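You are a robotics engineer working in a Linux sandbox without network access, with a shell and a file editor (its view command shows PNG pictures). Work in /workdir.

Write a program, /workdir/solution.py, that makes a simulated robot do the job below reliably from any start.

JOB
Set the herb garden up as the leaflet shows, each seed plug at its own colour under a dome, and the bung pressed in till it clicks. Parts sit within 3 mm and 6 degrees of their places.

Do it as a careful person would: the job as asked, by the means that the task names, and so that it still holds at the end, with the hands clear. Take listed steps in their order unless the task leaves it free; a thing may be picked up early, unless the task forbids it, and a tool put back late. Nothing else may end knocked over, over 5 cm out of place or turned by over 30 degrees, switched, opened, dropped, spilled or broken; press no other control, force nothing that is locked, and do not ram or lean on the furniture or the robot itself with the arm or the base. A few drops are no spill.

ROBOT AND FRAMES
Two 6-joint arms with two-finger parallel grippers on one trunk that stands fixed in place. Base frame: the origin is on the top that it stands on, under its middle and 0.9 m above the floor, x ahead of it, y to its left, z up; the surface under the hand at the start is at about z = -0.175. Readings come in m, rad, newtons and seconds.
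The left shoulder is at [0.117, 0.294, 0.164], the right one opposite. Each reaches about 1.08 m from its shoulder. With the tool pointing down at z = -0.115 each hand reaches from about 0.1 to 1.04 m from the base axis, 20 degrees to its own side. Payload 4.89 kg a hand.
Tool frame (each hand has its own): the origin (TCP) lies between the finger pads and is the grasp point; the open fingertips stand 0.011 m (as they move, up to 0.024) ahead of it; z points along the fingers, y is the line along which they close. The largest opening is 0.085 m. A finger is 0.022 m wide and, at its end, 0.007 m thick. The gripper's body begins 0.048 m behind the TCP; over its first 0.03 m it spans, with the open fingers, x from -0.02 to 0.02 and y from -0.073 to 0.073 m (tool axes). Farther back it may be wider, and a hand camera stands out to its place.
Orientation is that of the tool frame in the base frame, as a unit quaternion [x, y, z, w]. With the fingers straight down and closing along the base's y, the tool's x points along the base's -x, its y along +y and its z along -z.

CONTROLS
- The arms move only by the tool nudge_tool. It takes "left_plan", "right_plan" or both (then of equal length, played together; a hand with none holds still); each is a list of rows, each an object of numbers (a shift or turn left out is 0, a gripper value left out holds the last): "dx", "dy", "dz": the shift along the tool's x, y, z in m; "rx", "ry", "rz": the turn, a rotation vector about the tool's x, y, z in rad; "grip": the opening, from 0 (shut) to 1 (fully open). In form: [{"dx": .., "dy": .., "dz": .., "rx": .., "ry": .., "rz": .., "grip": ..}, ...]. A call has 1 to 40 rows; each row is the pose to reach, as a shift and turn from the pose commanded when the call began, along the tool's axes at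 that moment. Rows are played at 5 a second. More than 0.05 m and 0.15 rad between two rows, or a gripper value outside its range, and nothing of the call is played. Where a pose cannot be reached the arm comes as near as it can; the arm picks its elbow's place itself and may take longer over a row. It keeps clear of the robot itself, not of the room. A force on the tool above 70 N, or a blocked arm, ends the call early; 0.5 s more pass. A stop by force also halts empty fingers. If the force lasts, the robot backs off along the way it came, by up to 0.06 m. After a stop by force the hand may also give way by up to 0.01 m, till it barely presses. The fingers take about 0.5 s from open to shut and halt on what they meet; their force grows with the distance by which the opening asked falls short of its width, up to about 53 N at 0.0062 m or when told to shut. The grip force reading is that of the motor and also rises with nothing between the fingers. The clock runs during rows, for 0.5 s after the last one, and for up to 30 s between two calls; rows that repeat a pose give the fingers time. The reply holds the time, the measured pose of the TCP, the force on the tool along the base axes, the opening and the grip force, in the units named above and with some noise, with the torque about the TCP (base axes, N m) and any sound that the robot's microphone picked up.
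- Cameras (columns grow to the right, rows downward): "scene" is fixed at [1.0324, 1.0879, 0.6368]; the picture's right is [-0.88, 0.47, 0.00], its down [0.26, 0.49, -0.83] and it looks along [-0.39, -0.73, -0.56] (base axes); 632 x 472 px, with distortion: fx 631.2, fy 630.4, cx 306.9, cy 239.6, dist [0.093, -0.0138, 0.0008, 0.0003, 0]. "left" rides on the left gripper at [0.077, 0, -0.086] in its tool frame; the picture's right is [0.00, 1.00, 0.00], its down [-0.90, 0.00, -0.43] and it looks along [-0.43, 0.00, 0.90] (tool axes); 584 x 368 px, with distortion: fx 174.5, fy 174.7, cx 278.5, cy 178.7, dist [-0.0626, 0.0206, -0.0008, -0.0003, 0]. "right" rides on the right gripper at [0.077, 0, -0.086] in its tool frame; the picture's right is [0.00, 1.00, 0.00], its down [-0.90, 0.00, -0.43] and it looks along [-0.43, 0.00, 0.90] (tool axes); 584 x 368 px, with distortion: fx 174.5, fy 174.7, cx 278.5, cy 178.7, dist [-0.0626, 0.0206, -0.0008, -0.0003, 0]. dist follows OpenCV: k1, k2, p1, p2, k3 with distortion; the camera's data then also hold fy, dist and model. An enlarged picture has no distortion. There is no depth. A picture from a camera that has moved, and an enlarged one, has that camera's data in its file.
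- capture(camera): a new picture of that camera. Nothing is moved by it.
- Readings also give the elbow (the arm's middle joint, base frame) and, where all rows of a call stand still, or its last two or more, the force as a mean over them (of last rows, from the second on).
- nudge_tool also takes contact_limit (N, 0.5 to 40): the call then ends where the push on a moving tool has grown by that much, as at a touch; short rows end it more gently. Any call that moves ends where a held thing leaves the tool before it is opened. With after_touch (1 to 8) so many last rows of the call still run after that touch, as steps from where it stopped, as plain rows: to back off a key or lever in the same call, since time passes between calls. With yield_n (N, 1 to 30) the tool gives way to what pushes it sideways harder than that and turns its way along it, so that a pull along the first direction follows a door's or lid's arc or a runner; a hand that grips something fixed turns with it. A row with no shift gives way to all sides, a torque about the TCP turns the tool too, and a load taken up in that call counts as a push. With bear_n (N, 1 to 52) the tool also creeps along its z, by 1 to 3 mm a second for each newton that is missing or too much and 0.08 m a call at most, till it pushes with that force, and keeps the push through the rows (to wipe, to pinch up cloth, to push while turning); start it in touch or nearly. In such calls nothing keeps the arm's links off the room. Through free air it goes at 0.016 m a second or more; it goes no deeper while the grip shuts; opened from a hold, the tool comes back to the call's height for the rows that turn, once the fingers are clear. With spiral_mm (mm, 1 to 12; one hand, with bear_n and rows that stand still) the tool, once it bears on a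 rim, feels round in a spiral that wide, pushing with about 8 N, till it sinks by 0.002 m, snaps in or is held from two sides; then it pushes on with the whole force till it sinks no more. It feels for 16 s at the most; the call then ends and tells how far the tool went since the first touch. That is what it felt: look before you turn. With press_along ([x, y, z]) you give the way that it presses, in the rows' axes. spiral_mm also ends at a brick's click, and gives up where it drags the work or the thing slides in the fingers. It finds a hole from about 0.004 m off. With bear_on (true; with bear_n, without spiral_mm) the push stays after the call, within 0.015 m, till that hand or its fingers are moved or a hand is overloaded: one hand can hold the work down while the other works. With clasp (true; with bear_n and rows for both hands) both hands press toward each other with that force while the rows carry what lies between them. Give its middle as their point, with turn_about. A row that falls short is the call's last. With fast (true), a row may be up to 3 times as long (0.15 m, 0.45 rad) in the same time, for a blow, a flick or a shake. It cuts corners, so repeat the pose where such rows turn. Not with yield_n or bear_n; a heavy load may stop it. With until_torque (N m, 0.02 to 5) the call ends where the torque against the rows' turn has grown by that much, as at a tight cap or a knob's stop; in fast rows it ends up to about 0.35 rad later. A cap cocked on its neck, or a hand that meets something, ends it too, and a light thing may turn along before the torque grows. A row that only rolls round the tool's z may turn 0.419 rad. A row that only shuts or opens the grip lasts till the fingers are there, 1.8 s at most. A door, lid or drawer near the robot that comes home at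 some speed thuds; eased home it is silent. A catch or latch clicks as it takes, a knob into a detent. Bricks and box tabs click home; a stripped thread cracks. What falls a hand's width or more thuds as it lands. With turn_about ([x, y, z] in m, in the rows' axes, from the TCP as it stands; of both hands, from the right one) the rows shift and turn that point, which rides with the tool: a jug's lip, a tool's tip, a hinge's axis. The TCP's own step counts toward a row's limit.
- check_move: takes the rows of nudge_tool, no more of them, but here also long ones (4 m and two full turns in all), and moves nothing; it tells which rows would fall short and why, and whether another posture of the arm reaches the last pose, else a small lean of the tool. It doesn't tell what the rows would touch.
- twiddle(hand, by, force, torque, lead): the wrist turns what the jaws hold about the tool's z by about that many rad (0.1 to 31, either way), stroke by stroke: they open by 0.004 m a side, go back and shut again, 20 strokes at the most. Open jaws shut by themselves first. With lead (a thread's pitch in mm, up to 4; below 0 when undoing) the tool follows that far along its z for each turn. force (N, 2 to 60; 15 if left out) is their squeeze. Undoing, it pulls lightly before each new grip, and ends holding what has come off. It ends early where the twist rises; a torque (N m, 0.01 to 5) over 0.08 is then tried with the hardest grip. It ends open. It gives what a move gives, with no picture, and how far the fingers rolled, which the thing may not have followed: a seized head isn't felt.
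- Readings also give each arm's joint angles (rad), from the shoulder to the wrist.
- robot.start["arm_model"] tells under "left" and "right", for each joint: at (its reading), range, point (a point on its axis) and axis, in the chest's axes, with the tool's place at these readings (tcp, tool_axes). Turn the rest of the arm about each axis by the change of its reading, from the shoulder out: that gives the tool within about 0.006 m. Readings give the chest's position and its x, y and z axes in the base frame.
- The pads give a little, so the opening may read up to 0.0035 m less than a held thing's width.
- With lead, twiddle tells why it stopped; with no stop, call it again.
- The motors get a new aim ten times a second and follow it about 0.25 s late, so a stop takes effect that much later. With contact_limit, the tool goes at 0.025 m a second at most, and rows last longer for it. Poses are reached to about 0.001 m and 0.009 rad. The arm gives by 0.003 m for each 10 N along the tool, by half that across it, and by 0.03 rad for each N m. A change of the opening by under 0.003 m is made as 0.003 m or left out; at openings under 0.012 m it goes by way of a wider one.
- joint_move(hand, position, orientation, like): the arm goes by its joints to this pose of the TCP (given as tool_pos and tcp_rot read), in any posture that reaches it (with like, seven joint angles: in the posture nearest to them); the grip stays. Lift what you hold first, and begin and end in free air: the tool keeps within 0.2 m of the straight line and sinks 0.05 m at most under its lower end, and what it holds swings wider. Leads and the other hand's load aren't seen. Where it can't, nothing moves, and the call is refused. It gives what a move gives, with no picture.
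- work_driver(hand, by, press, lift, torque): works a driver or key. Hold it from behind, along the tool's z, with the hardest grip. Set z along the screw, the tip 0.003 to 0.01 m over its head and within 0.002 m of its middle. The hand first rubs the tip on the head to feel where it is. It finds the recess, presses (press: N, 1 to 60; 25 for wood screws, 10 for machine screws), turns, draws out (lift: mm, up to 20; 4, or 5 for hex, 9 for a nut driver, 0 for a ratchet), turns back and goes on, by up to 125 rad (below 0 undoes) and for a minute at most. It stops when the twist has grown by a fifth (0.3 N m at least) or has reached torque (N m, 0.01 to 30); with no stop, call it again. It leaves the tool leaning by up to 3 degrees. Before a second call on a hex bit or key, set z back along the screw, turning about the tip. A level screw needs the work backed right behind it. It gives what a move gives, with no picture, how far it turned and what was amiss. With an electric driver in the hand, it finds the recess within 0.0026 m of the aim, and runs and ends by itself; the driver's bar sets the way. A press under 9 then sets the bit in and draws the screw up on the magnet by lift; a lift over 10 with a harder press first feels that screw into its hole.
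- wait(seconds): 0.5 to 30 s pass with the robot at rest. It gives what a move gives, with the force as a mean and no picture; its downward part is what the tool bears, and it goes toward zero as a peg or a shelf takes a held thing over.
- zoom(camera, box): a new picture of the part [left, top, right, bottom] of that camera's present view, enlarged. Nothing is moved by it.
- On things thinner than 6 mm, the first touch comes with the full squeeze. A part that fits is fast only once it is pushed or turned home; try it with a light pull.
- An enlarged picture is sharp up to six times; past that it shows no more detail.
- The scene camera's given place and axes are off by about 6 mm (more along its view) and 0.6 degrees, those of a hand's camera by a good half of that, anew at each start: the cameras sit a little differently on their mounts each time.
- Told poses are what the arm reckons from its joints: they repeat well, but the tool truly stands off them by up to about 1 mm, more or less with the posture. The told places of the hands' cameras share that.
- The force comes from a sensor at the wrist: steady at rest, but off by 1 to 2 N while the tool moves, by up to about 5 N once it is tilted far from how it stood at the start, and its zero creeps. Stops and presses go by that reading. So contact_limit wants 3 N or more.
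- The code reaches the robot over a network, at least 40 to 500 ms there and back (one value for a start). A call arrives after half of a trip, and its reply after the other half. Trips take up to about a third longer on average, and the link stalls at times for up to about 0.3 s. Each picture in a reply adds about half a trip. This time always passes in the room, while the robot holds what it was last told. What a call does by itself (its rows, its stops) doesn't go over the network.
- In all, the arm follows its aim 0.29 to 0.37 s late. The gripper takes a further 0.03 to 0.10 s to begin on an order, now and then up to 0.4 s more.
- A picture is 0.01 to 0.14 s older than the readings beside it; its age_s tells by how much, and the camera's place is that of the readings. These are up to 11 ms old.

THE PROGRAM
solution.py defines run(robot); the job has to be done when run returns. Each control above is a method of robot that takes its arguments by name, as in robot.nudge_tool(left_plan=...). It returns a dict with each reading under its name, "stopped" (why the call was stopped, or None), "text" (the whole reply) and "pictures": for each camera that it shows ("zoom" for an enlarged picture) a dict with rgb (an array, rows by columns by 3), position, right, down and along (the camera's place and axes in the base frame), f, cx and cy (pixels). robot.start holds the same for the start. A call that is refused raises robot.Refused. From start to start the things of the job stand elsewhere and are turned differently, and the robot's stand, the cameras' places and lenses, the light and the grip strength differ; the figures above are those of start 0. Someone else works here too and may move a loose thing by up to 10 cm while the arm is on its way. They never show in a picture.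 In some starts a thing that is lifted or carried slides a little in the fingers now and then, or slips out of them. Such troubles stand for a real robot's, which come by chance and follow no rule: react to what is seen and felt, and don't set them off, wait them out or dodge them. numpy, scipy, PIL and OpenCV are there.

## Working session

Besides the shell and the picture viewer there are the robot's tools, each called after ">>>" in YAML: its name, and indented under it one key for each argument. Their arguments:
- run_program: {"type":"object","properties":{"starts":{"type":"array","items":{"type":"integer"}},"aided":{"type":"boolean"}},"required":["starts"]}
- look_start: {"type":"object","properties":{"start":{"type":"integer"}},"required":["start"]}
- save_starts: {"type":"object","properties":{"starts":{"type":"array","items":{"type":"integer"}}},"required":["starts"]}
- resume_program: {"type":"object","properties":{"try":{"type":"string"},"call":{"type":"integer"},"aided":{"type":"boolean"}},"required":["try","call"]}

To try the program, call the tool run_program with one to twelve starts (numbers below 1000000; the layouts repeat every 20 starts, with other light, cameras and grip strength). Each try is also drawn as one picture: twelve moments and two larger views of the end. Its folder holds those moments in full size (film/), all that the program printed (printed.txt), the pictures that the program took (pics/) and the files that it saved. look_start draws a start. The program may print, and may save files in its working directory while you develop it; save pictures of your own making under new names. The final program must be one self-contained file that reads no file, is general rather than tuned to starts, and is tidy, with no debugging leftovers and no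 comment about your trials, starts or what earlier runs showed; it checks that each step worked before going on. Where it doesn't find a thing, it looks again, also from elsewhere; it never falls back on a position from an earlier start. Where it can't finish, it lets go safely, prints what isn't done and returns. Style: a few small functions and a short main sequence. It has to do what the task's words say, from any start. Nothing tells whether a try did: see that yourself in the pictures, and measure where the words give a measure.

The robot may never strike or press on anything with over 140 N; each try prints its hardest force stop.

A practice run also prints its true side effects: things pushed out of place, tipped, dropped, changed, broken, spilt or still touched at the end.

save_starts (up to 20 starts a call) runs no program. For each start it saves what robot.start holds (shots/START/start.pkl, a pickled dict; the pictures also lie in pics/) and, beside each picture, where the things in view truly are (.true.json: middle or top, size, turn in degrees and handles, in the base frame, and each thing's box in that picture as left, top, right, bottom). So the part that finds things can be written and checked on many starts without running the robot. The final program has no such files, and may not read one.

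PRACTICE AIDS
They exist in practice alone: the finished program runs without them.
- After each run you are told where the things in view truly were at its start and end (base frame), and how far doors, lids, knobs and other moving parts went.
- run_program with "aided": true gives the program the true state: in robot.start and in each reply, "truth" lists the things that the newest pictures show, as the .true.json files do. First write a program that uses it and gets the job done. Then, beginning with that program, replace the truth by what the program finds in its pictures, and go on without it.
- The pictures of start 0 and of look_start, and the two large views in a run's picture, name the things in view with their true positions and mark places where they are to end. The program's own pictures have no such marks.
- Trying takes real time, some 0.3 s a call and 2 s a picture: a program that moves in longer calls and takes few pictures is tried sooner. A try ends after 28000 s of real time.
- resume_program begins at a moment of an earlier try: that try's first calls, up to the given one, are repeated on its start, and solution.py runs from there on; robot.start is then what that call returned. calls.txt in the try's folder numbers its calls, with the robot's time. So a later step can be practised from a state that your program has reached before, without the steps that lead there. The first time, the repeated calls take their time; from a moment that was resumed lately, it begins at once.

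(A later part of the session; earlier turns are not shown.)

```bash
cd /workdir && cat src/d_job.py
```

```text
# ---------------------------------------------------------------- the table

SMALL = ('pump', 'cup', 'dome', 'bung', *SEEDS)
BODY = Shape(cone('any', 60, 60, 0, 900), *[cone('any', 80, 80, 0, 230, 60, y) for y in (-420, 420)])
HAND = len(gripper_balls(0))


class Bench:
    """The robot and what it knows of the table."""

    def __init__(self, robot):
        readings = dict(robot.start)
        self.arms = [Arm(robot, name, readings) for name in ('left', 'right')]
        self.loose, self.built, self.scenery = [], [], []
        self.spots = []     # level places that parts were taken from
        self.level = None

    def other(self, arm):
        return self.arms[arm.side > 0]

    def cost(self, arm, tool, opening, margin=7 * MM, ignore=None):
        """Near 0 for an easy pose with the margin clear all round, over 1 where something would be touched."""
        posture = arm.balls(tool, opening)
        if posture is None:
            return 9
        balls, roll = posture
        room = [(thing.distance(balls[:, :3]) - balls[:, 3]).min()
                for thing in self.loose + self.built + self.scenery if thing is not ignore]
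        room += [(BODY.distance(balls[:HAND + 18, :3]) - balls[:HAND + 18, 3]).min(),
                 max((apart(balls, parked) - .03 for _, parked in self.other(arm).rests), default=1),
                 (balls[:, 2] - balls[:, 3]).min() - self.level + margin / 2]
        return min(max(1 - min(room) / margin, 0), 8) + .02 * abs(roll) + .2 * max(abs(roll) - 2.5, 0)

    def travel(self, arm, goal, opening=None):
        """Up, across above everything on the way, and down to the goal. Tells whether the hand got there."""
        start = arm.pose
        load = gripper_balls(arm.opening)[:48:4, :3]
        if arm.held:
            load = np.vstack([load, carry(arm.hold, arm.held.shape.rims[::2, :3])])

        def route(height):
            ends = [raised(pose, max(height - pose[2, 3], 0)) for pose in (start, goal)]
            return ends[:1] + arm.sweep(*ends)

        def is_clear(poses):
            points = np.vstack([carry(pose, load) for pose in poses])
            return (points[:, 2].min() > self.level + .072
                    and all(thing.distance(points).min() > .022 for thing in self.loose + self.built)
                    and all(self.cost(arm, pose, arm.opening) < max(.5, worst) for pose in poses[1:]))

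        worst = min(self.cost(arm, goal, arm.opening), 1) + .1
        heights = np.arange(min(start[2, 3], goal[2, 3]), self.level + .4, .02)
        poses = route(next((height for height in heights if is_clear(route(height))), self.level + .36))
        self.make_way(arm, poses + [goal])
        poses = between(start, poses[0], .03) + poses + poses[-1:] + between(poses[-1], goal, .03) + [goal] * 2
        return arm.follow(poses, opening) and gap(arm.pose, goal) < 6 * MM

    def make_way(self, arm, poses):
        """Sends the other arm to a rest from which it does not hinder these poses."""
        other = self.other(arm)
        needed = np.vstack([posture[0] for posture in (arm.balls(pose, .085) for pose in poses) if posture] or [[9] * 4])
        rest, _ = max(other.rests, key=lambda rest: min(apart(needed, rest[1]), .08) - .01 * gap(rest[0], other.pose))
        if gap(other.pose, rest) > .02:
            top = raised(other.pose, max(rest[2, 3] - other.pose[2, 3], 0))
            other.follow(between(other.pose, top, .035) + [top] + other.sweep(top, rest) + [rest])

    def survey(self):
        """Finds the table, the leaflet and the tank, trues both cameras and notes the loose parts."""
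        guess, views = self.arms[0].pose[2, 3] - .32, []
        for arm in self.arms:
            top = raised(arm.pose, .1)
            for yaw in (0, -1.4, 1.4):
                arm.move(top @ spin(yaw))
                views.append(arm.look())
        self.level = table_height(views, guess) - 4 * MM
        self.scenery = [thing for thing in find('leaflet', views, self.level, 20)
                        if thing.score > .25 and thing.pose[0, 3] > .12][:1]
        tank = next(iter(find('tank', views, self.level, 3)), None)
        if tank is None:
            raise Stuck('the tank was not found')
        self.built = [tank]
        for arm in self.arms:
            rests = [frame(arm.base * (1, 1, 0), (0, 0, arm.side * swing)) @ pointing((.44, 0, self.level + .4), 0)
                     for swing in (-.2, 0, .3, .6, .9)]
            rests = [pose for pose in rests if self.cost(arm, pose, .085, .025) < .5] or rests[:1]
            arm.rests = [(pose, arm.balls(pose, .085)[0]) for pose in rests]
        for arm in self.arms:
            self.true_camera(arm, tank)
        self.level = tank.pose[2, 3]
        for thing in self.scenery:
            fit(thing, views, (12, 8, 4), STANDING + (0, 0, 0, .02, 0, 0))
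        for kind in GRASPS:
            self.note(find(kind, views, self.level + 3 * MM, 8 if kind in ('cup', 'dome', 'post') else 4), .25)
        return tank

    def true_camera(self, arm, tank):
        """Fits the camera's mounting to pictures of the tank from several sides."""
        views, middle = [], carry(tank.pose, (0, .01, .05))
        for yaw, lean in ((-1.9, .35), (-.6, -.35), (.6, .35), (1.9, -.35)):
            poses = [arm.viewpoint(middle, .3, yaw * turn, lean * tilt) for turn in (1, .6) for tilt in (1, -1, 0)]
            pose = next((pose for pose in poses if self.cost(arm, pose, .085, .02) < .5), None)
            if pose is not None and self.travel(arm, pose):
                views.append(arm.look(tank.points()))
        if len(views) < 2 or fit(tank, views, (20, 12, 8, 5, 3, 2, 1.5, 1), STANDING, camera=arm.correction).score < .3:
            raise Stuck('the tank could not be measured')

    def note(self, found, least):
        """Enters good finds among the loose things, in the stead of what was noted at their places."""
        def weight(thing):
            return thing.score * (1.5 if thing.shape.turns == 1 else 1)

        for thing in sorted(found, key=weight):
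            if thing.score > least and not any(thing.overlaps(other) for other in self.built + self.scenery):
                rivals = [other for other in self.loose if thing.overlaps(other) or other.overlaps(thing)]
                if all(other.kind == thing.kind or weight(other) < weight(thing) for other in rivals):
                    self.loose = [other for other in self.loose if other not in rivals] + [thing]

    def scan(self, view, kinds, centre, reach):
        for kind in kinds:
            self.note(find(kind, [view], self.level + 3 * MM, 5, centre, reach), .33)

    def visit(self, target, distance, reach, lean=0):
        """A picture of the target's surroundings, taken by an empty hand; None if neither gets there."""
        def effort(way):
            arm, pose = way
            return (self.cost(arm, pose, arm.opening, .02) + gap(arm.pose, pose) / 5 + abs(pose[1, 3] - arm.base[1]) / 4
                    + abs(wrap(heading(pose) - heading(arm.pose))) / 30)

        arm, pose = min(((arm, arm.viewpoint(target, distance, yaw, lean))
                         for arm in self.arms if not arm.held for yaw in np.arange(-3, 3.1, .5)), key=effort)
        if self.cost(arm, pose, arm.opening, .02) < .6 and self.travel(arm, pose):
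            return arm.look(around(target, reach))
        return None

    def seek(self, kind, centre):
        """Looks from two sides for a part that may lie in any way near the centre, and notes the best find."""
        centre = np.r_[centre[:2], self.level + .02]
        views = [view for lean in (.3, -.3) if (view := self.visit(centre + .03 * UP, .27, .14, lean))]
        heights = [0, .07] if len(self.built) > 2 and gap(frame(centre), self.guide.pose) < .3 else [0]
        found = [fit(thing, views, (12, 8, 5, 3, 1.5, 1), FALLEN, others=self.built)
                 for view, height in product(views, heights) for thing in find_fallen(kind, view, centre + height * UP, .15, 8)]
        found = [thing for thing in found if thing.points()[:, 2].min() > self.level - 5 * MM and all(
            gap(thing.pose, other.pose) > .012 for other in self.built if other.kind == kind)]
        best = max(found, key=lambda thing: thing.score, default=None)
        if best is None or best.score < .4:
            return False
        self.loose = [other for other in self.loose if not (other.overlaps(best) or best.overlaps(other))] + [best]
        return True

    def candidates(self, kind):
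        """The loose things of a kind. While none is known, the hands look over the table bit by bit."""
        middle = self.built[0].pose[:3, 3]
        stations = sorted((np.array([x, y, self.level]) for x in (.1, .27, .44, .61, .78) for y in np.arange(-.6, .7, .25)),
                          key=lambda station: np.linalg.norm(station - middle))
        for closely, station in product((False, True), stations):
            if any(thing.kind == kind for thing in self.loose):
                break
            if closely:
                self.seek(kind, station)
            elif view := self.visit(station, .38, .12):
                self.scan(view, GRASPS, station, .22)
        return [thing for thing in self.loose if thing.kind == kind]

    def is_on_garden(self, thing):
        return (abs(carry(inverse(self.built[0].pose), thing.middle)[:2]) < (.14, .08)).all()

    def take(self, thing):
        """Strikes the thing off, and remembers the level place that it leaves free."""
        self.loose.remove(thing)
        foot = thing.points()[:, 2].min()
        if foot < self.level + 8 * MM and thing.kind != 'post' and not self.is_on_garden(thing):
            offsets = [(-.06, 0, 0), (0, 0, 0), (.06, 0, 0)] if thing.kind == 'deck' else [thing.shape.middle]
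            self.spots += [np.r_[spot[:2], foot] for spot in carry(thing.pose, offsets)]

    def free_spots(self, thing):
        """The level places with the most room round them, the thing's own among them."""
        def room(spot):
            return min(other.distance(spot + .02 * UP) for other in self.loose + self.built + self.scenery if other is not thing)

        foot = np.r_[thing.middle[:2], thing.points()[:, 2].min()]
        own = [foot] * bool(foot[2] < self.level + 8 * MM and thing.tilt > 2.5)
        return [spot for spot in sorted(self.spots + own, key=room)[-4:] if room(spot) > .03]

    @property
    def guide(self):
        """The part by which the garden is followed."""
        return next((thing for thing in self.built if thing.kind == 'deck'), self.built[0])

    def track(self, view, cover=()):
        """Follows the garden by its deck, should it have been nudged. Tells whether it is still about there."""
        guide = self.guide
        seen, others = Thing(guide.kind, guide.pose), [thing for thing in (*self.built, *cover) if thing is not guide]
        if guide.kind == 'deck':
            fit(seen, [view], (4, 2, 1, .6), SEATED, others=others)
        if judge(seen, [view], others, .03) < (.33 if guide.kind == 'deck' else .12):
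            return False
        self.shift(seen.pose @ inverse(guide.pose))
        return True

    def shift(self, change):
        for thing in self.built:
            thing.pose = change @ thing.pose

    def regard(self):
        """A picture of the whole garden, which is searched for and measured anew."""
        tank, guide = self.built[0], self.guide
        for distance, reach in ((.3, .14), (.38, .22), (.44, .3)):
            view = self.visit(guide.pose[:3, 3], distance, reach)
            for seen in find(guide.kind, [view], guide.pose[2, 3], 4, guide.pose[:3, 3], .3) if view else ():
                seen.pose[2, 3] = guide.pose[2, 3]
                others = [Thing(thing.kind, seen.pose @ inverse(guide.pose) @ thing.pose)
                          for thing in self.built if thing is not guide]
                if fit(seen, [view], (4, 2, 1, .6), SEATED, others=others).score > .4:
                    self.shift(seen.pose @ inverse(guide.pose))
                    fit(tank, [view], (1.5, 1, .6), SEATED, others=self.built[1:])
                    return view
        raise Stuck('the garden was lost from sight')


def apart(balls, others):
    return (np.linalg.norm(balls[:, None, :3] - others[:, :3], axis=2) - balls[:, 3:] - others[:, 3]).min()
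```

```bash
cd /workdir && cat src/e_main.py
```

```text
# ---------------------------------------------------------------- grasps

# where the fingertips go on an upright part (y, z), its width there, and the opening that grips it
GRASPS = {'pump': (0, 19, 32, 27), 'deck': (-29, 9, 12, 5), 'cup': (0, 34, 36, 30.5), 'dome': (0, 5, 44, 39),
          'bung': (0, 10, 22, 13), 'post': (0, 100, 16, 9), 'lamp': (0, 5, 30, 21),
          **{seed: (0, 42, 17, 12.5) for seed in SEEDS}}
# the same for one that has toppled (z, width, opening)
WAISTS = {'pump': (18, 32, 27), 'cup': (31.5, 44, 38), 'dome': (10, 44, 39), 'bung': (13, 22, 15), 'post': (112, 16, 9),
          **{seed: (33, 24.5, 18.5) for seed in SEEDS}}
LEANS = (-.8, -.55, 0, .55, .8, 1.05)
HOVER = 25 * MM


@dataclass
class Grasp:
    """The tool's frame in the part's, the part's width and the opening that grips it."""
    tool: np.ndarray
    width: float
    shut: float
    cost: float
    seats: bool     # whether the part can be put in its place when held so

    @property
    def open(self):
        return self.width + 9 * MM

    def is_made(self, opening):
        return self.shut + 1.2 * MM < opening < self.width + 3 * MM


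@dataclass(eq=False)
class Place:
    """Where a part belongs: its offset from its host, and how far it slides in (mm)."""
    kind: str
    host: 'Place'
    offset: tuple
    depth: float
    thing: Thing = None

    def poses(self):
        """The poses in which the part sits right."""
        seat = self.host.thing.pose @ frame(np.array(self.offset) * MM)
        count = SHAPES[self.kind].turns or 24
        return [seat @ spin(2 * PI * k / count) for k in range(count)]

    def nearest(self, pose):
        """The right pose that is least turned from this one."""
        seat = min(self.poses(), key=lambda seat: np.linalg.norm(turn_of(inverse(seat) @ pose)))
        return seat if SHAPES[self.kind].turns else seat @ spin(turn_of(inverse(seat) @ pose)[2])


@dataclass
class Plan:
    """A way to pick a thing up. With a rest, the tool pose for that, the thing is first put down the right way up."""
    cost: float
    arm: Arm
    thing: Thing
    grasp: Grasp
    rest: np.ndarray = None

    @property
    def tool(self):
        return self.thing.pose @ self.grasp.tool


def upright_grasps(thing):
    """Grasps from above the part's top."""
    y, z, width, shut = np.array(GRASPS[thing.kind]) * MM
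    count = {0: 24, 1: 2, 4: 4}[thing.shape.turns]
    for lean, turn in product((0, .17, -.17, .35, -.35), range(count)):
        tool = pointing((0, y, z + (4 + 11 * abs(np.sin(lean))) * MM), PI / 2 + 2 * PI * turn / count, lean)
        yield Grasp(tool @ frame((0, 0, 4 * MM - finger_reach(width))), width, shut, abs(lean) + thing.tilt / 2, True)


def waist_grasps(thing):
    """Grasps across a toppled part, with the fingers closing along a level line."""
    z, width, shut = np.array(WAISTS[thing.kind]) * MM
    waist, axis = carry(thing.pose, z * UP), thing.pose[:3, 2]
    room = waist[2] - thing.points()[:, 2].min() - 2 * MM
    for turn, lean in product(np.arange(0, 2 * PI, PI if abs(axis[2]) < .97 else PI / 6), LEANS):
        beyond = min((room - 11 * MM * abs(np.sin(lean))) / np.cos(lean), 7 * MM)
        tool = pointing(waist, np.arctan2(axis[1], axis[0]) + turn, lean) @ frame((0, 0, beyond - finger_reach(width)))
        yield Grasp(inverse(thing.pose) @ tool, width, shut, .6, thing.kind == 'post')


def overlook(tool, height):
    """A pose above and beside the tool's, from which the camera sees past the fingers."""
    return pointing(tool[:3, 3] + carry(spin(heading(tool)), (.025, .02, height)), heading(tool), np.clip(lean_of(tool), -.35, .35))


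def pick_height(bench, thing, tool):
    return max(bench.level + .1, thing.points()[:, 2].max() + .045) + .024 - tool[2, 3]


def way_cost(bench, arm, tool, height, grasp, ignore=None):
    """The cost of going down to a pose with the fingers just open, and of looking at it from above."""
    if tool[2, 2] > -.45:
        return 9
    poses = [tool, raised(tool, height / 3), raised(tool, height * 2 / 3), overlook(tool, height)]
    return max(bench.cost(arm, pose, grasp.open, ignore=ignore) for pose in poses)


def pick_cost(bench, plan):
    return way_cost(bench, plan.arm, plan.tool, pick_height(bench, plan.thing, plan.tool), plan.grasp, plan.thing)


def best_seat(bench, arm, place, hold, grasp):
    """The cost and tool pose of the easiest way to seat a part that is held so."""
    return min(((way_cost(bench, arm, tool, place.depth * MM + 2 * HOVER, grasp, place.host.thing), tool)
                for tool in (seat @ inverse(hold) for seat in place.poses())), key=lambda way: way[0])


def best_rest(bench, plan):
    """The cost and tool pose of the best way to put a toppled part down: upright, or else at least lying free."""
    thing, lean = plan.thing, lean_of(plan.tool)
    axis = (spin(-heading(plan.tool)) @ thing.pose)[:3, 2]
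    ways = [(9, None)]
    for tilt, cost in ((0, 0), (PI / 2, .8), (-PI / 2, .8)):
        turned = lean + wrap(tilt - np.arctan2(axis[0], axis[2]))
        if not LEANS[0] - .05 < turned < LEANS[-1] + .05:
            continue
        for spot, yaw in product(bench.free_spots(thing), np.arange(12) * PI / 6):
            tool = pointing((0, 0, 0), yaw, turned)
            part = Thing(thing.kind, tool @ inverse(plan.grasp.tool))
            tool[:3, 3] = spot - (*part.middle[:2], part.points()[:, 2].min())
            ways.append((cost + way_cost(bench, plan.arm, tool, .09, plan.grasp, thing)
                         + .1 * gap(tool, plan.tool), tool))
    return min(ways, key=lambda way: way[0])


def best_plan(bench, things, place, failed):
    """The arm, thing and grasp that serve best both to pick the part and to put it down again."""
    plans = [Plan(0, arm, thing, grasp) for thing in things for arm in bench.arms for grasp in
             [*(upright_grasps(thing) if thing.tilt < .8 else ()),
              *(waist_grasps(thing) if thing.tilt > .3 and thing.kind in WAISTS else ())]]
    for plan in plans:
        plan.cost = (bench.cost(plan.arm, plan.tool, plan.grasp.open, ignore=plan.thing) + plan.grasp.cost
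                     + .3 * abs(plan.tool[1, 3] - plan.arm.base[1]) + max(.55 - plan.thing.score, 0)
                     + sum(.3 * np.exp(-np.linalg.norm((plan.tool - tool)[:3] * (1, 1, 1, 50))) for tool in failed))
    best = Plan(6, None, None, None)
    for plan in sorted(plans, key=lambda plan: plan.cost)[:48]:
        if plan.cost + .03 > best.cost:
            break
        if plan.grasp.seats:
            cost, _ = best_seat(bench, plan.arm, place, inverse(plan.grasp.tool), plan.grasp)
        else:
            cost, plan.rest = best_rest(bench, plan)
        plan.cost += max(pick_cost(bench, plan) - .06, 0) + max(cost - .06, 0)
        best = min(best, plan, key=lambda plan: plan.cost)
    if best.arm is None:
        raise Stuck(f'the {place.kind} is out of reach')
    return best


# ---------------------------------------------------------------- picking and placing

def inspect(bench, arm, thing):
    """Measures the thing and notes its neighbours. If it has gone, looks for it round about and says so."""
    centre = thing.middle
    view = arm.look(np.vstack([thing.points(), around(centre, .07)]))
    bench.loose.remove(thing)
    fit(thing, [view], (8, 4, 2, 1, .6), STANDING, others=bench.built)
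    bench.scan(view, SMALL, centre, .11)
    if thing.score * (thing.tilt > .1 or crowned(thing.shape, [view], thing.pose[:3, 3])) > .33:
        bench.loose = [other for other in bench.loose if not other.overlaps(thing)] + [thing]
        return True
    bench.scan(arm.look(), [thing.kind], centre, .25)
    if not any(other.kind == thing.kind and np.linalg.norm(other.middle - centre) < .15 for other in bench.loose):
        bench.seek(thing.kind, centre)
    return False


def pick(bench, plan):
    """Carries out the plan if the thing is where it was expected. Tells whether the hand holds it."""
    arm, thing, grasp = plan.arm, plan.thing, plan.grasp
    aimed, expected, height = plan.tool, pick_cost(bench, plan), pick_height(bench, thing, plan.tool)
    if not bench.travel(arm, overlook(aimed, height), grasp.open) or not inspect(bench, arm, thing):
        return False
    if gap(plan.tool, aimed) > 12 * MM or pick_cost(bench, plan) > max(expected + .2, .5):
        return False
    arm.move(raised(plan.tool, height))
    arm.settle(raised(plan.tool, height - 30 * MM))
    if not arm.feel(plan.tool, 4, 4 * MM) or gap(arm.pose, plan.tool) < 2.5 * MM:
        arm.grip(grasp.shut)
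        if grasp.is_made(arm.opening):
            bench.take(thing)
            arm.held, arm.grasp, arm.hold = thing, grasp, inverse(arm.pose) @ thing.pose
            arm.hold[1, 3] = inverse(grasp.tool)[1, 3]
            return True
        arm.grip(grasp.open)
    arm.move(raised(plan.tool, height))
    return False


def let_go(arm):
    """Opens the fingers and draws the hand up clear of the part."""
    part, arm.held, tool = arm.held, None, arm.pose
    part.pose = tool @ arm.hold
    arm.grip(arm.grasp.open)
    height = part.points()[:, 2].max() + .07 - tool[2, 3]
    arm.follow(between(tool, raised(tool, height), .015) + [raised(tool, height)])
    arm.move(overlook(tool, height))
    return part


def put_down(bench, arm, rest):
    """Sets the held part down by touch."""
    bench.travel(arm, raised(rest, .03))
    arm.feel(raised(arm.pose, -.04), 4)
    return let_go(arm)


def fetch(bench, place):
    """Picks a part for the place, standing it up first if need be, and returns the arm that holds it."""
    failed = []
    for _ in range(12):
        things = bench.candidates(place.kind)
        if not things:
            raise Stuck(f'no {place.kind} was found')
        astray = [thing for thing in things if bench.is_on_garden(thing)]
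        plan = best_plan(bench, astray or things, place, failed)
        if not pick(bench, plan):
            failed.append(plan.tool)
        elif plan.rest is None:
            return plan.arm
        else:
            bench.seek(place.kind, put_down(bench, plan.arm, plan.rest).middle)
    raise Stuck(f'the {place.kind} could not be picked up')


def measure(bench, arm, place, tool):
    """Measures the held part and its place. Returns the tool pose that seats it, and whether the garden was seen."""
    part, host = arm.held, place.host.thing
    part.pose = arm.pose @ arm.hold
    mouth = raised(place.nearest(tool @ arm.hold), place.depth * MM)[:3, 3]
    view = arm.look(np.vstack([part.points(), around(mouth, .045)]))
    if fit(part, [view], (8, 4, 2, 1, .6, .4), IN_HAND, arm.pose @ frame((0, 0, .015))).score > .2:
        arm.hold = inverse(arm.pose) @ part.pose
    seen = bench.track(view, [part])
    if seen and host.kind in ('cup', 'post'):
        lean = .02 * (host.kind == 'post')
        again = fit(Thing(host.kind, host.pose), [view], (2, 1, .6), (MM, MM, 0, lean, lean, .01),
                    others=[thing for thing in bench.built + [part] if thing is not host])
        host.pose = again.pose if again.score > .3 else host.pose
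    return place.nearest(tool @ arm.hold) @ inverse(arm.hold), seen


def ease_in(arm, place, tool):
    """Lowers the part by touch, feeling round for the mouth if it lands on the rim. Tells whether it went home."""
    def short():
        return (arm.pose - tool)[2, 3] / MM

    arm.settle(raised(tool, (place.depth + 4) * MM))
    arm.feel(raised(tool, -4 * MM), 5)
    if short() > (place.depth - 1.5 if place.kind == 'bung' else 2.5):
        arm.bear(10, 2, spiral_mm=3)
    if place.kind == 'bung':
        return any('click' in arm.bear(force) for force in (15, 30, 50))
    return short() < 2.5


def seat(bench, arm, place):
    """Carries the held part to its place and puts it in."""
    height = place.depth * MM + HOVER
    for attempt in range(4):
        if attempt:
            bench.regard()
        _, tool = best_seat(bench, arm, place, arm.hold, arm.grasp)
        bench.travel(arm, raised(tool, height))
        for _ in range(3):
            aimed, (tool, seen) = tool, measure(bench, arm, place, tool)
            if gap(tool, aimed) < 2.5 * MM:
                break
            arm.move(raised(tool, height))
        if seen or attempt:
            if ease_in(arm, place, tool):
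                return
            arm.move(raised(arm.pose, height))
    raise Stuck(f'the {place.kind} would not go in')


def sits_right(bench, arm, place, part):
    """Checks by sight that the part is in its place."""
    view = arm.look(np.vstack([part.points(), around(part.middle, .05)]))
    bench.track(view, [part])
    part.pose = right = place.nearest(part.pose)
    fit(part, [view], (5, 2.5, 1, .6), (2 * MM, 2 * MM, 2 * MM, .03, .03, .03), others=bench.built)
    error = inverse(right) @ part.pose
    if part.score < .3 or abs(error[2, 3]) > 3 * MM or gap(right, part.pose) > 6 * MM or np.linalg.norm(turn_of(error)) > .1:
        return False
    part.pose = frame((*error[:2, 3] @ right[:2, :2].T, 0)) @ right
    fit(part, [view], (1.5, 1, .6), SEATED, others=bench.built)
    if part.kind == 'deck':
        bench.shift(part.pose @ inverse(right))
    return True


def assemble(bench, place):
    """Fetches a part, seats it and checks it. One that falls or sits badly is looked for and taken again."""
    for _ in range(6):
        try:
            arm = fetch(bench, place)
            seat(bench, arm, place)
            part = let_go(arm)
            if sits_right(bench, arm, place, part):
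                place.thing = part
                bench.built.append(part)
                return
            bench.seek(place.kind, part.middle)
        except Slipped as slip:
            any(bench.seek(place.kind, where) for where in slip.args)
    raise Stuck(f'the {place.kind} does not sit right')


def colours_of(view, deck):
    """The seed colour that is marked beside each hole."""
    hues = [np.angle(np.mean(np.exp(1j * np.radians(view.sample(view.hsv[..., 0], carry(
        deck.pose, [((x + k) * MM, y * MM, 6 * MM) for k in range(-10, 11, 2)]))[0])))) for x, y in MARKS]
    return max(permutations(SEEDS), key=lambda seeds: sum(np.cos(hue - np.radians(COLOURS[seed][0]))
                                                          for hue, seed in zip(hues, seeds)))


def steps(bench):
    """The places in the leaflet's order."""
    tank = Place('tank', None, (0, 0, 0), 0, bench.survey())
    yield Place('pump', tank, (*CRADLE, 12), 10)
    bench.regard()
    yield (deck := Place('deck', tank, (0, 0, 62), 8))
    seeds = colours_of(bench.regard(), deck.thing)
    cups = [Place('cup', deck, (*hole, -24), 30) for hole in HOLES]
    yield from cups
    for cup, seed in zip(cups, seeds):
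        yield Place(seed, cup, (0, 0, 3), 39)
    for cup in cups:
        yield Place('dome', cup, (0, 0, 33), 24)
    yield Place('bung', deck, (*BUNG_HOLE, -1), 7)
    yield (post := Place('post', tank, (*SOCKET, 20), 50))
    yield Place('lamp', post, (0, 0, 123), 22)


def run(robot):
    bench = Bench(robot)
    try:
        for place in steps(bench):
            assemble(bench, place)
    except Stuck as reason:
        print('Not done:', reason)
    return bench
```

```bash
cd /workdir && cat dev.py && cat dv.py && cat t3.py && cat ed.py && cat build.sh && ls runs && ls runs/010_start4 && grep -n '!!' runs/010_start4/dev.txt | head
```

```text
# ================================================================ dev hooks
import pickle as _pk, time as _tm, sys as _sys, traceback as _tb
LOG = dict(views=[], fits=[], notes=[], events=[])
_out = []
def say(*a): _out.append(' '.join(map(str, a)))
def _f(p):
    z = p[:3, 2]
    return '(%.1f %.1f %.1f) y%.0f t%.1f' % (*(p[:3, 3] * 1000), np.degrees(np.arctan2(p[1, 0], p[0, 0])), np.degrees(np.arccos(np.clip(z[2], -1, 1))))
def _v(x): return '[' + ' '.join('%.1f' % a for a in x) + ']'
_look = Arm.look
def _look2(self, points=None):
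    v = _look(self, points); v.id = len(LOG['views'])
    LOG['views'].append(dict(hand=self.name, tool=self.pose, opening=self.opening, cal=self.correction.copy(), told=v.told, truth=LOG.get('truth'), t=self.readings['t'], who=_sys._getframe(1).f_code.co_name,
                             pic={k: x for k, x in LOG['pic'].items() if k != 'rgb'}, png=cv2.imencode('.png', LOG['pic']['rgb'])[1]))
    return v
Arm.look = _look2
_fit = fit
def fit(thing, views, widths, *a, **k):
    first = thing.pose.copy(); r = _fit(thing, views, widths, *a, **k)
    who = _sys._getframe(1).f_code.co_name
    if who != 'find' or thing.score > .2: LOG['fits'].append(dict(who=who, kind=thing.kind, views=[v.id for v in views], first=first, pose=thing.pose.copy(), score=thing.score, others=[(o.kind, o.pose.copy()) for o in k.get('others', ())]))
    if who not in ('find', '<listcomp>'):
        d = inverse(first) @ thing.pose
        say('  fit', who, thing.kind, [v.id for v in views], _f(thing.pose), 's%.2f' % thing.score + ('/%.2f' % judge(thing, views, k.get('others', ()), .03) if who == 'track' else ''), 'moved', _v((thing.pose - first)[:3, 3] * 1000), _v(np.degrees(turn_of(d))),
              ('cal ' + _v(k['camera'] * 1000)) if k.get('camera') is not None else '')
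    return r
class _Spy:
    def __init__(s, r): s.r = r; s.start = r.start; s.Refused = r.Refused; s.n = 0
    def __getattr__(s, name):
        def call(**k):
            rep = getattr(s.r, name)(**k); s.n += 1
            if rep.get('pictures'): LOG['pic'] = list(rep['pictures'].values())[0]; LOG['truth'] = rep.get('truth')
            extra = {a: b for a, b in rep.items() if not a.startswith(('left_', 'right_', 'chest', 'stopped')) and a not in ('t', 'text', 'pictures', 'truth') and 'joints allow' not in a}
            h = 'left' if 'left_plan' in k else 'right'
            if name == 'nudge_tool' and (rep['stopped'] or extra or len(k) > 1 or len(k[h + '_plan'][0]) < 3):
                st = (rep['stopped'] or '').replace('the force on the tool changed by as much as was asked', 'touch').replace('; the commanded pose', '|').split('|')[0].split('): ')[-1]
                say('  #%d t%.0f' % (s.n, rep['t']), h, ' '.join('%s=%s' % (a, b) for a, b in k.items() if 'plan' not in a and a != 'press_along'), _v(np.array(rep[h + '_tool_pos']) * 1000), 'F', _v(rep[h + '_wrist_force']), 'open %.1f' % (rep[h + '_opening'] * 1000), rep[h + '_grip_force'], st[:200], ('!! ' + str(extra)) if extra else '')
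            LOG['notes'].append((s.n, name, rep['text']))
            return rep
        return call
def _wrap(name, before=None, after=None):
    old = globals()[name]
    def new(*a, **k):
        if before: before(*a, **k)
        r = old(*a, **k)
        if after: after(r, *a, **k)
        return r
    globals()[name] = new
def _a(bench, place):
    say('==', place.kind, place.offset, 'cpu %.0f' % _tm.process_time(), 'call', bench.arms[0].robot.n)
    if place.kind == 'pump':
        for t in bench.loose + bench.scenery: say('  loose', t.kind, _f(t.pose), round(t.score, 2))
_wrap('assemble', _a)
_wrap('best_plan', None, lambda r, b, things, *a: say('  plan cost %.2f' % r.cost, r.arm.name, _f(r.thing.pose), 'tool', _v(r.tool[:3, 3] * 1000), 'y%.0f l%.0f' % (np.degrees(heading(r.tool)), np.degrees(lean_of(r.tool))), 'of', len(things), '' if r.rest is None else 'REST %s y%.0f l%.0f' % (_v(r.rest[:3, 3] * 1000), np.degrees(heading(r.rest)), np.degrees(lean_of(r.rest)))))
_seek = Bench.seek
def _seek2(self, kind, centre):
    n = len(LOG['views']); r = _seek(self, kind, centre)
    LOG['events'].append(dict(kind=kind, centre=centre, views=list(range(n, len(LOG['views']))), built=[(t.kind, t.pose.copy()) for t in self.built], loose=[(t.kind, t.pose.copy()) for t in self.loose], level=self.level))
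    say('  SEEK', kind, _v(centre * 1000), list(range(n, len(LOG['views']))), r, (_f(self.loose[-1].pose), round(self.loose[-1].score, 2)) if r else ''); return r
Bench.seek = _seek2
_wrap('ease_in', None, lambda r, arm, place, tool: say('  eased', place.kind, r, 'off', _v((arm.pose - tool)[:3, 3] * 1000)))
_wrap('sits_right', None, lambda r, bench, arm, place, part: say('  sits', place.kind, r, 'in tank', _f(inverse(bench.built[0].pose) @ part.pose)))
_wrap('colours_of', None, lambda r, *a: say('  colours', r))
_run = run
def run(robot):
    t0 = _tm.time(); c0 = _tm.process_time()
    try:
        _run(_Spy(robot))
    except Exception:
        say(_tb.format_exc()); raise
    finally:
        LOG.pop('pic', 0); _pk.dump(LOG, open('log.pkl', 'wb')); open('dev.txt', 'w').write('\n'.join(_out) + '\n'); print('real %.0f s cpu %.0f s' % (_tm.time() - t0, _tm.process_time() - c0))
import numpy as np, cv2, pickle, json, time
from sol import *
from mont import mont
def tool_of(d,h):
    T=np.eye(4); T[:3,:3]=Rotation.from_quat(d[h+'_tcp_rot']).as_matrix(); T[:3,3]=d[h+'_tool_pos']; return T
def mkview(pic,tool,op,cal=None):
    v=View(pic,tool,op,np.zeros(6) if cal is None else cal); v.rgb=pic['rgb']; return v
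def draw(v,things,sc=1,others=(),mask=True,lab=True):
    im=np.ascontiguousarray(v.rgb[...,::-1])
    if mask:
        c,_=cv2.findContours(v.clear.astype(np.uint8),cv2.RETR_LIST,cv2.CHAIN_APPROX_NONE); im=cv2.drawContours(im.copy(),c,-1,(255,255,0),1)
    im=cv2.resize(im,None,fx=sc,fy=sc,interpolation=cv2.INTER_CUBIC)
    for t in things:
        P=v.edges(t,[o for o in others if o is not t])[0]; U=v.project(P)
        for u in U:
            if abs(u).max()<3000: cv2.circle(im,(int(((u[0]+.5)*sc-.5)*16),int(((u[1]+.5)*sc-.5)*16)),12,(255,0,255),-1,cv2.LINE_AA,4)
        u=v.project(t.pose[:3,3])*sc
        if lab and abs(u).max()<3000: cv2.putText(im,'%s %.2f'%(t.kind[:4],t.score),(int(u[0])+8,int(u[1])),0,0.4,(0,255,255),1,cv2.LINE_AA)
    return im
NAMES={'herb garden tank':'tank','little water pump':'pump','planting deck':'deck','black net cup':'cup','clear sprouting dome':'dome','basil seed plug':'green','dill seed plug':'yellow','thyme seed plug':'red','chive seed plug':'purple','mint seed plug':'blue'}
def truth_things(T):
    out=[]
    for t in T:
        k=NAMES.get(t['name'])
        if k:
            p=frame([*t['centre'][:2],t['foot_top_z'][0]],(0,0,np.radians(t['yaw'])))
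            if k=='tank': p=p@frame((0,-.017,0))
            out.append(Thing(k,p))
    return out
def yaw_of(p): return np.degrees(np.arctan2(p[1,0],p[0,0]))
import glob
class Log:
    def __init__(s,run):
        s.dir=glob.glob(f'/workdir/runs/{run}*')[0]; s.L=pickle.load(open(s.dir+'/log.pkl','rb')); s.V=s.L['views']; s.fits=s.L['fits']
        s.cal={h:np.zeros(6) for h in('left','right')}
        for v in s.V: s.cal[v['hand']]=v['cal']
    def view(s,i,cal='last'):
        d=s.V[i]; pic=dict(d['pic'],rgb=cv2.imdecode(d['png'],1))
        c=s.cal[d['hand']].copy() if isinstance(cal,str) else (np.zeros(6) if cal is None else cal)
        v=mkview(pic,d['tool'],d['opening'],c); v.id=i; v.hand=d['hand']; v.tool=d['tool']; v.truth=truth_things(d['truth'] or []) if d.get('truth') else []; return v

def recal(L,TT):
    """calibrate offline from views 6..13 with the tank started at its true pose"""
    for idx in ((6,7,8,9),(10,11,12,13)):
        h=L.V[idx[0]]['hand']; c=np.zeros(6); vs=[L.view(i,c) for i in idx]; t=Thing('tank',TT[0].pose.copy())
        fit(t,vs,(12,8,5,3,2,1.5,1),STANDING*(1,1,1,1,1,1),camera=c); L.cal[h]=c; print(h,(c*1000).round(1),round(t.score,2),((t.pose-TT[0].pose)[:3,3]*1000).round(1))
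def truth0(r):
    n=int(r.split('start')[1])%20
    return truth_things(json.load(open(f'/workdir/shots/{n}/pics/000_scene.true.json'))['things'])

from scipy.optimize import least_squares
import sol
def tune(kind,build,p0,items,widths,free=(1,1,0,0,0,1),quiet=False):
    """items: list of (pose, views, others). Fits shape params (dict) and poses together."""
    keys=list(p0); p=np.array([p0[k] for k in keys],float); free=np.flatnonzero(free); poses=[it[0].copy() for it in items]
    mk=lambda p: build(type('P',(),dict(zip(keys,p))))
    for w in widths:
        SHAPES[kind]=mk(p); M=[]
        for n,(pose,it) in enumerate(zip(poses,items)):
            t=Thing(kind,pose)
            for v in it[1]:
                pts,px,nr,wt=v.match(t,w*MM,it[2] if len(it)>2 else ())
                if not len(pts): continue
                eye=carry(inverse(pose),v.pose[:3,3]); rows=t.shape.edges(eye)[:,:3]
                idx=np.linalg.norm(pts[:,None]-rows,axis=2).argmin(1); M.append((n,v,eye,idx,px,nr,np.sqrt(wt),rows))
        # linearise the shape
        D=[]
        for j in range(len(p)):
            q=p.copy(); q[j]+=1e-3; sh=mk(q); d=[]
            for m in M:
                r=sh.edges(m[2])[:,:3]; near=np.linalg.norm(m[7][m[3]][:,None]-r,axis=2).argmin(1); e=(r[near]-m[7][m[3]])/1e-3; e[np.linalg.norm(e,axis=1)>.02]=0; d.append(e)
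            D.append(d)
        def mv(x,n):
            u=np.zeros(6); u[free]=x[len(p)+n*len(free):][:len(free)]; return poses[n]@frame(u[:3]*MM,u[3:]*.01)
        def res(x):
            out=[]
            for i,(n,v,eye,idx,px,nr,wt,rows) in enumerate(M):
                P=rows[idx]+sum(D[j][i]*x[j] for j in range(len(p))); out.append(((v.project(carry(mv(x,n),P))-px)*nr).sum(1)*wt)
            return np.concatenate(out+[x*.05])
        r=least_squares(res,np.zeros(len(p)+len(items)*len(free)),loss='cauchy',f_scale=max(.6,.15*w*MM/items[0][1][0].pixel(poses[0][:3,3])),max_nfev=8)
        poses=[mv(r.x,n) for n in range(len(items))]; p=p+r.x[:len(p)]
    SHAPES[kind]=mk(p); print(kind,{k:round(float(x),2) for k,x in zip(keys,p)},'med res',np.median(abs(r.fun)).round(2))
    return [Thing(kind,q,judge(Thing(kind,q),it[1])) for q,it in zip(poses,items)]
import sys
from dv import *
L=Log(sys.argv[1]); cols=int(sys.argv[2]); sc=float(sys.argv[3]); ims=[]
for i in map(int,sys.argv[4:]):
    v=L.view(i); ts=[Thing(f['kind'],f['pose'],f['score']) for f in L.fits if f['views']==[i] and f['who'] not in('find','<listcomp>')]
    im=draw(v,ts,1,mask=True); cv2.putText(im,str(i),(5,20),0,.7,(0,0,255),2); ims.append(im)
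mont(ims,cols,'v/a.png',sc)
def sub(f,a,b):
    f='/workdir/src/'+{'a':'a_kit','b':'b_sight','c':'c_arm','d':'d_job','e':'e_main'}.get(f,f)+'.py'
    s=open(f).read(); assert s.count(a)==1,(f,s.count(a),a); open(f,'w').write(s.replace(a,b))
def cut(f,a,b,new):
    """replace from the start of a up to (not including) b"""
    f='/workdir/src/'+{'a':'a_kit','b':'b_sight','c':'c_arm','d':'d_job','e':'e_main'}.get(f,f)+'.py'
    s=open(f).read(); assert s.count(a)==1,(f,s.count(a),a); i=s.index(a); j=s.index(b,i+len(a)) if b else len(s); open(f,'w').write(s[:i]+new+s[j:])
#!/bin/bash
# build.sh [dev-file...] : sol.py = clean program, solution.py = sol.py + dev hooks
cd /workdir; cat src/[a-e]_*.py > sol.py; cat sol.py "$@" > solution.py
002_start11
003_start1
004_start1
005_start1
006_start0
007_start0
007_start11
007_start17
008_start1
009_start1
009_start2
009_start4
010_start3
010_start4
010_start5
calls.txt
dev.txt
film
film.png
log.pkl
pics
printed.txt
solution.py
45:  #77 t221 right bear_n=10 spiral_mm=3 [582.7 131.3 -78.4] F [0.1 -0.3 0.3] open 11.9 56.5 it sank and bears again, or is held from two sides !! {'the right tool went since the first touch': [0.0004, -0.0004, -0.0051]}
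133:  #281 t840 left  [153.9 713.2 197.9] F [1.6 -0.1 -0.8] open 85.1 0.0  !! {'the left upper arm leant on something, up to 18 N': ''}
```

View /workdir/start0/pics/000_scene.png

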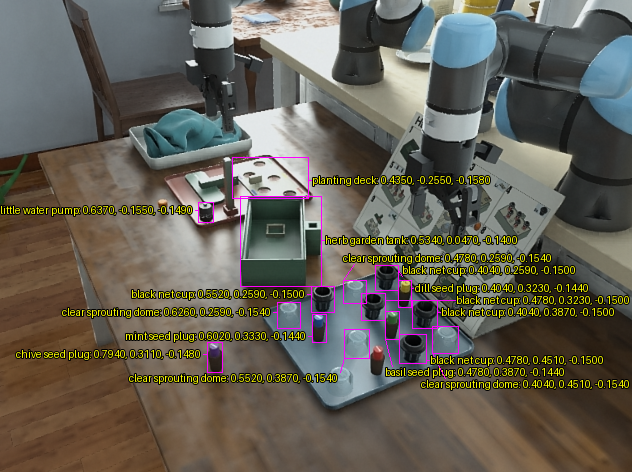

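```bash
cd /workdir && sed -n 36,60p runs/010_start4/dev.txt | cut -c1-220; echo ...; sed -n 125,140p runs/010_start4/dev.txt | cut -c1-220; python3 t3.py 010_start4 3 0.8 17 18 19 20 21 22; grep -n 'leaflet' runs/010_start4/dev.txt
```

```text
  fit regard tank [17] (574.0 104.0 -175.1) y163 t0.0 s0.60 moved [0.1 0.0 0.0] [0.0 0.0 -0.0] 
  fit regard tank [17] (573.9 104.0 -175.1) y163 t0.0 s0.60 moved [-0.0 0.0 0.0] [0.0 0.0 -0.0] 
== deck (0, 0, 62) cpu 65 call 60
  plan cost 0.13 right (416.5 -239.9 -172.6) y90 t0.0 tool [445.5 -240.1 -139.0] y-0 l0 of 1 
  fit inspect deck [18] (418.9 -240.4 -171.3) y90 t0.0 s0.53 moved [2.3 -0.5 1.3] [0.0 0.0 0.0] 
  #68 t198 right contact_limit=4 [447.9 -240.3 -137.6] F [-0.4 -0.5 0.5] open 20.8 0.2  
  #69 t199 right  [448.0 -240.4 -137.5] F [-0.6 0.2 0.6] open 11.9 56.2  
  fit measure deck [19] (573.4 105.8 -83.0) y162 t4.1 s0.16 moved [0.1 1.6 -3.0] [-3.8 0.0 -0.4] 
  #76 t215 right contact_limit=5 [582.4 131.7 -73.2] F [0.8 0.0 0.5] open 11.9 56.6 touch 
  #77 t221 right bear_n=10 spiral_mm=3 [582.7 131.3 -78.4] F [0.1 -0.3 0.3] open 11.9 56.5 it sank and bears again, or is held from two sides !! {'the right tool went since the first touch': [0.0004, -0.0004, -0.0051]}
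  eased deck True off [0.1 -0.5 0.9]
  #78 t223 right  [582.7 131.3 -78.4] F [0.4 0.1 0.1] open 21.1 0.1  
  fit sits_right deck [20] (573.8 103.3 -113.1) y163 t0.1 s0.08 moved [-0.1 -0.6 0.0] [-0.1 -0.0 0.1] 
  sits deck False in tank (-0.1 0.6 62.0) y0 t0.1
  fit seek deck [21, 22] (504.7 97.9 -177.3) y112 t8.8 s0.04 moved [-6.1 0.6 -9.5] [-8.1 3.4 0.5] 
  fit seek deck [21, 22] (554.2 187.7 -165.4) y20 t13.8 s0.04 moved [-1.6 3.4 2.5] [5.2 12.8 3.0] 
  fit seek deck [21, 22] (661.8 136.2 -157.8) y-110 t1.4 s0.05 moved [-2.0 -3.1 10.0] [1.3 -0.4 1.9] 
  fit seek deck [21, 22] (526.2 54.4 -174.1) y-69 t5.3 s0.04 moved [-5.6 -0.9 -6.3] [-0.9 5.2 -2.5] 
  fit seek deck [21, 22] (551.2 166.4 -131.3) y159 t9.4 s0.12 moved [4.3 -5.9 36.5] [-0.5 9.4 -0.6] 
  fit seek deck [21, 22] (497.5 186.9 -192.0) y-149 t7.1 s0.06 moved [-13.4 5.6 -24.1] [-7.1 0.5 1.0] 
  fit seek deck [21, 22] (458.3 76.7 -179.6) y-108 t7.0 s0.08 moved [-7.5 6.4 -11.7] [-6.3 -3.1 0.1] 
  fit seek deck [21, 22] (461.7 154.7 -168.5) y21 t9.9 s0.08 moved [-7.1 -2.6 -0.6] [9.9 0.5 -1.3] 
  fit seek deck [21, 22] (546.7 51.6 -169.8) y67 t2.8 s0.09 moved [-0.1 -0.7 -1.9] [-1.1 2.5 0.4] 
  fit seek deck [21, 22] (608.8 120.4 -169.4) y26 t3.6 s0.06 moved [-1.1 2.1 -1.6] [-3.5 1.0 0.2] 
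  fit seek deck [21, 22] (582.9 172.8 -175.5) y160 t6.9 s0.06 moved [0.0 0.5 -7.6] [-5.4 4.3 1.2] 
...
  SEEK deck [610.0 650.0 -175.1] [82, 83] False 
  SEEK deck [100.0 400.0 -175.1] [] False 
  SEEK deck [440.0 650.0 -175.1] [84] False 
  SEEK deck [780.0 650.0 -175.1] [85, 86] False 
  SEEK deck [270.0 650.0 -175.1] [] False 
  SEEK deck [100.0 -350.0 -175.1] [] False 
  SEEK deck [610.0 -600.0 -175.1] [87, 88] False 
  SEEK deck [440.0 -600.0 -175.1] [89, 90] False 
  #281 t840 left  [153.9 713.2 197.9] F [1.6 -0.1 -0.8] open 85.1 0.0  !! {'the left upper arm leant on something, up to 18 N': ''}
  SEEK deck [100.0 650.0 -175.1] [91] False 
  SEEK deck [780.0 -600.0 -175.1] [92, 93] False 
  fit seek deck [94, 95] (316.6 -731.8 -177.0) y-172 t4.6 s0.02 moved [-1.4 0.2 -9.1] [3.3 3.1 2.7] 
  SEEK deck [270.0 -600.0 -175.1] [94, 95] False 
  SEEK deck [100.0 -600.0 -175.1] [96, 97] False 
3:  fit survey leaflet [0, 1, 2, 3, 4, 5] (351.5 252.4 -174.7) y90 t59.3 s0.61 moved [9.0 -0.9 7.6] [0.0 -0.0 0.1] 
24:  loose leaflet (351.5 252.4 -174.7) y90 t59.3 0.61
```

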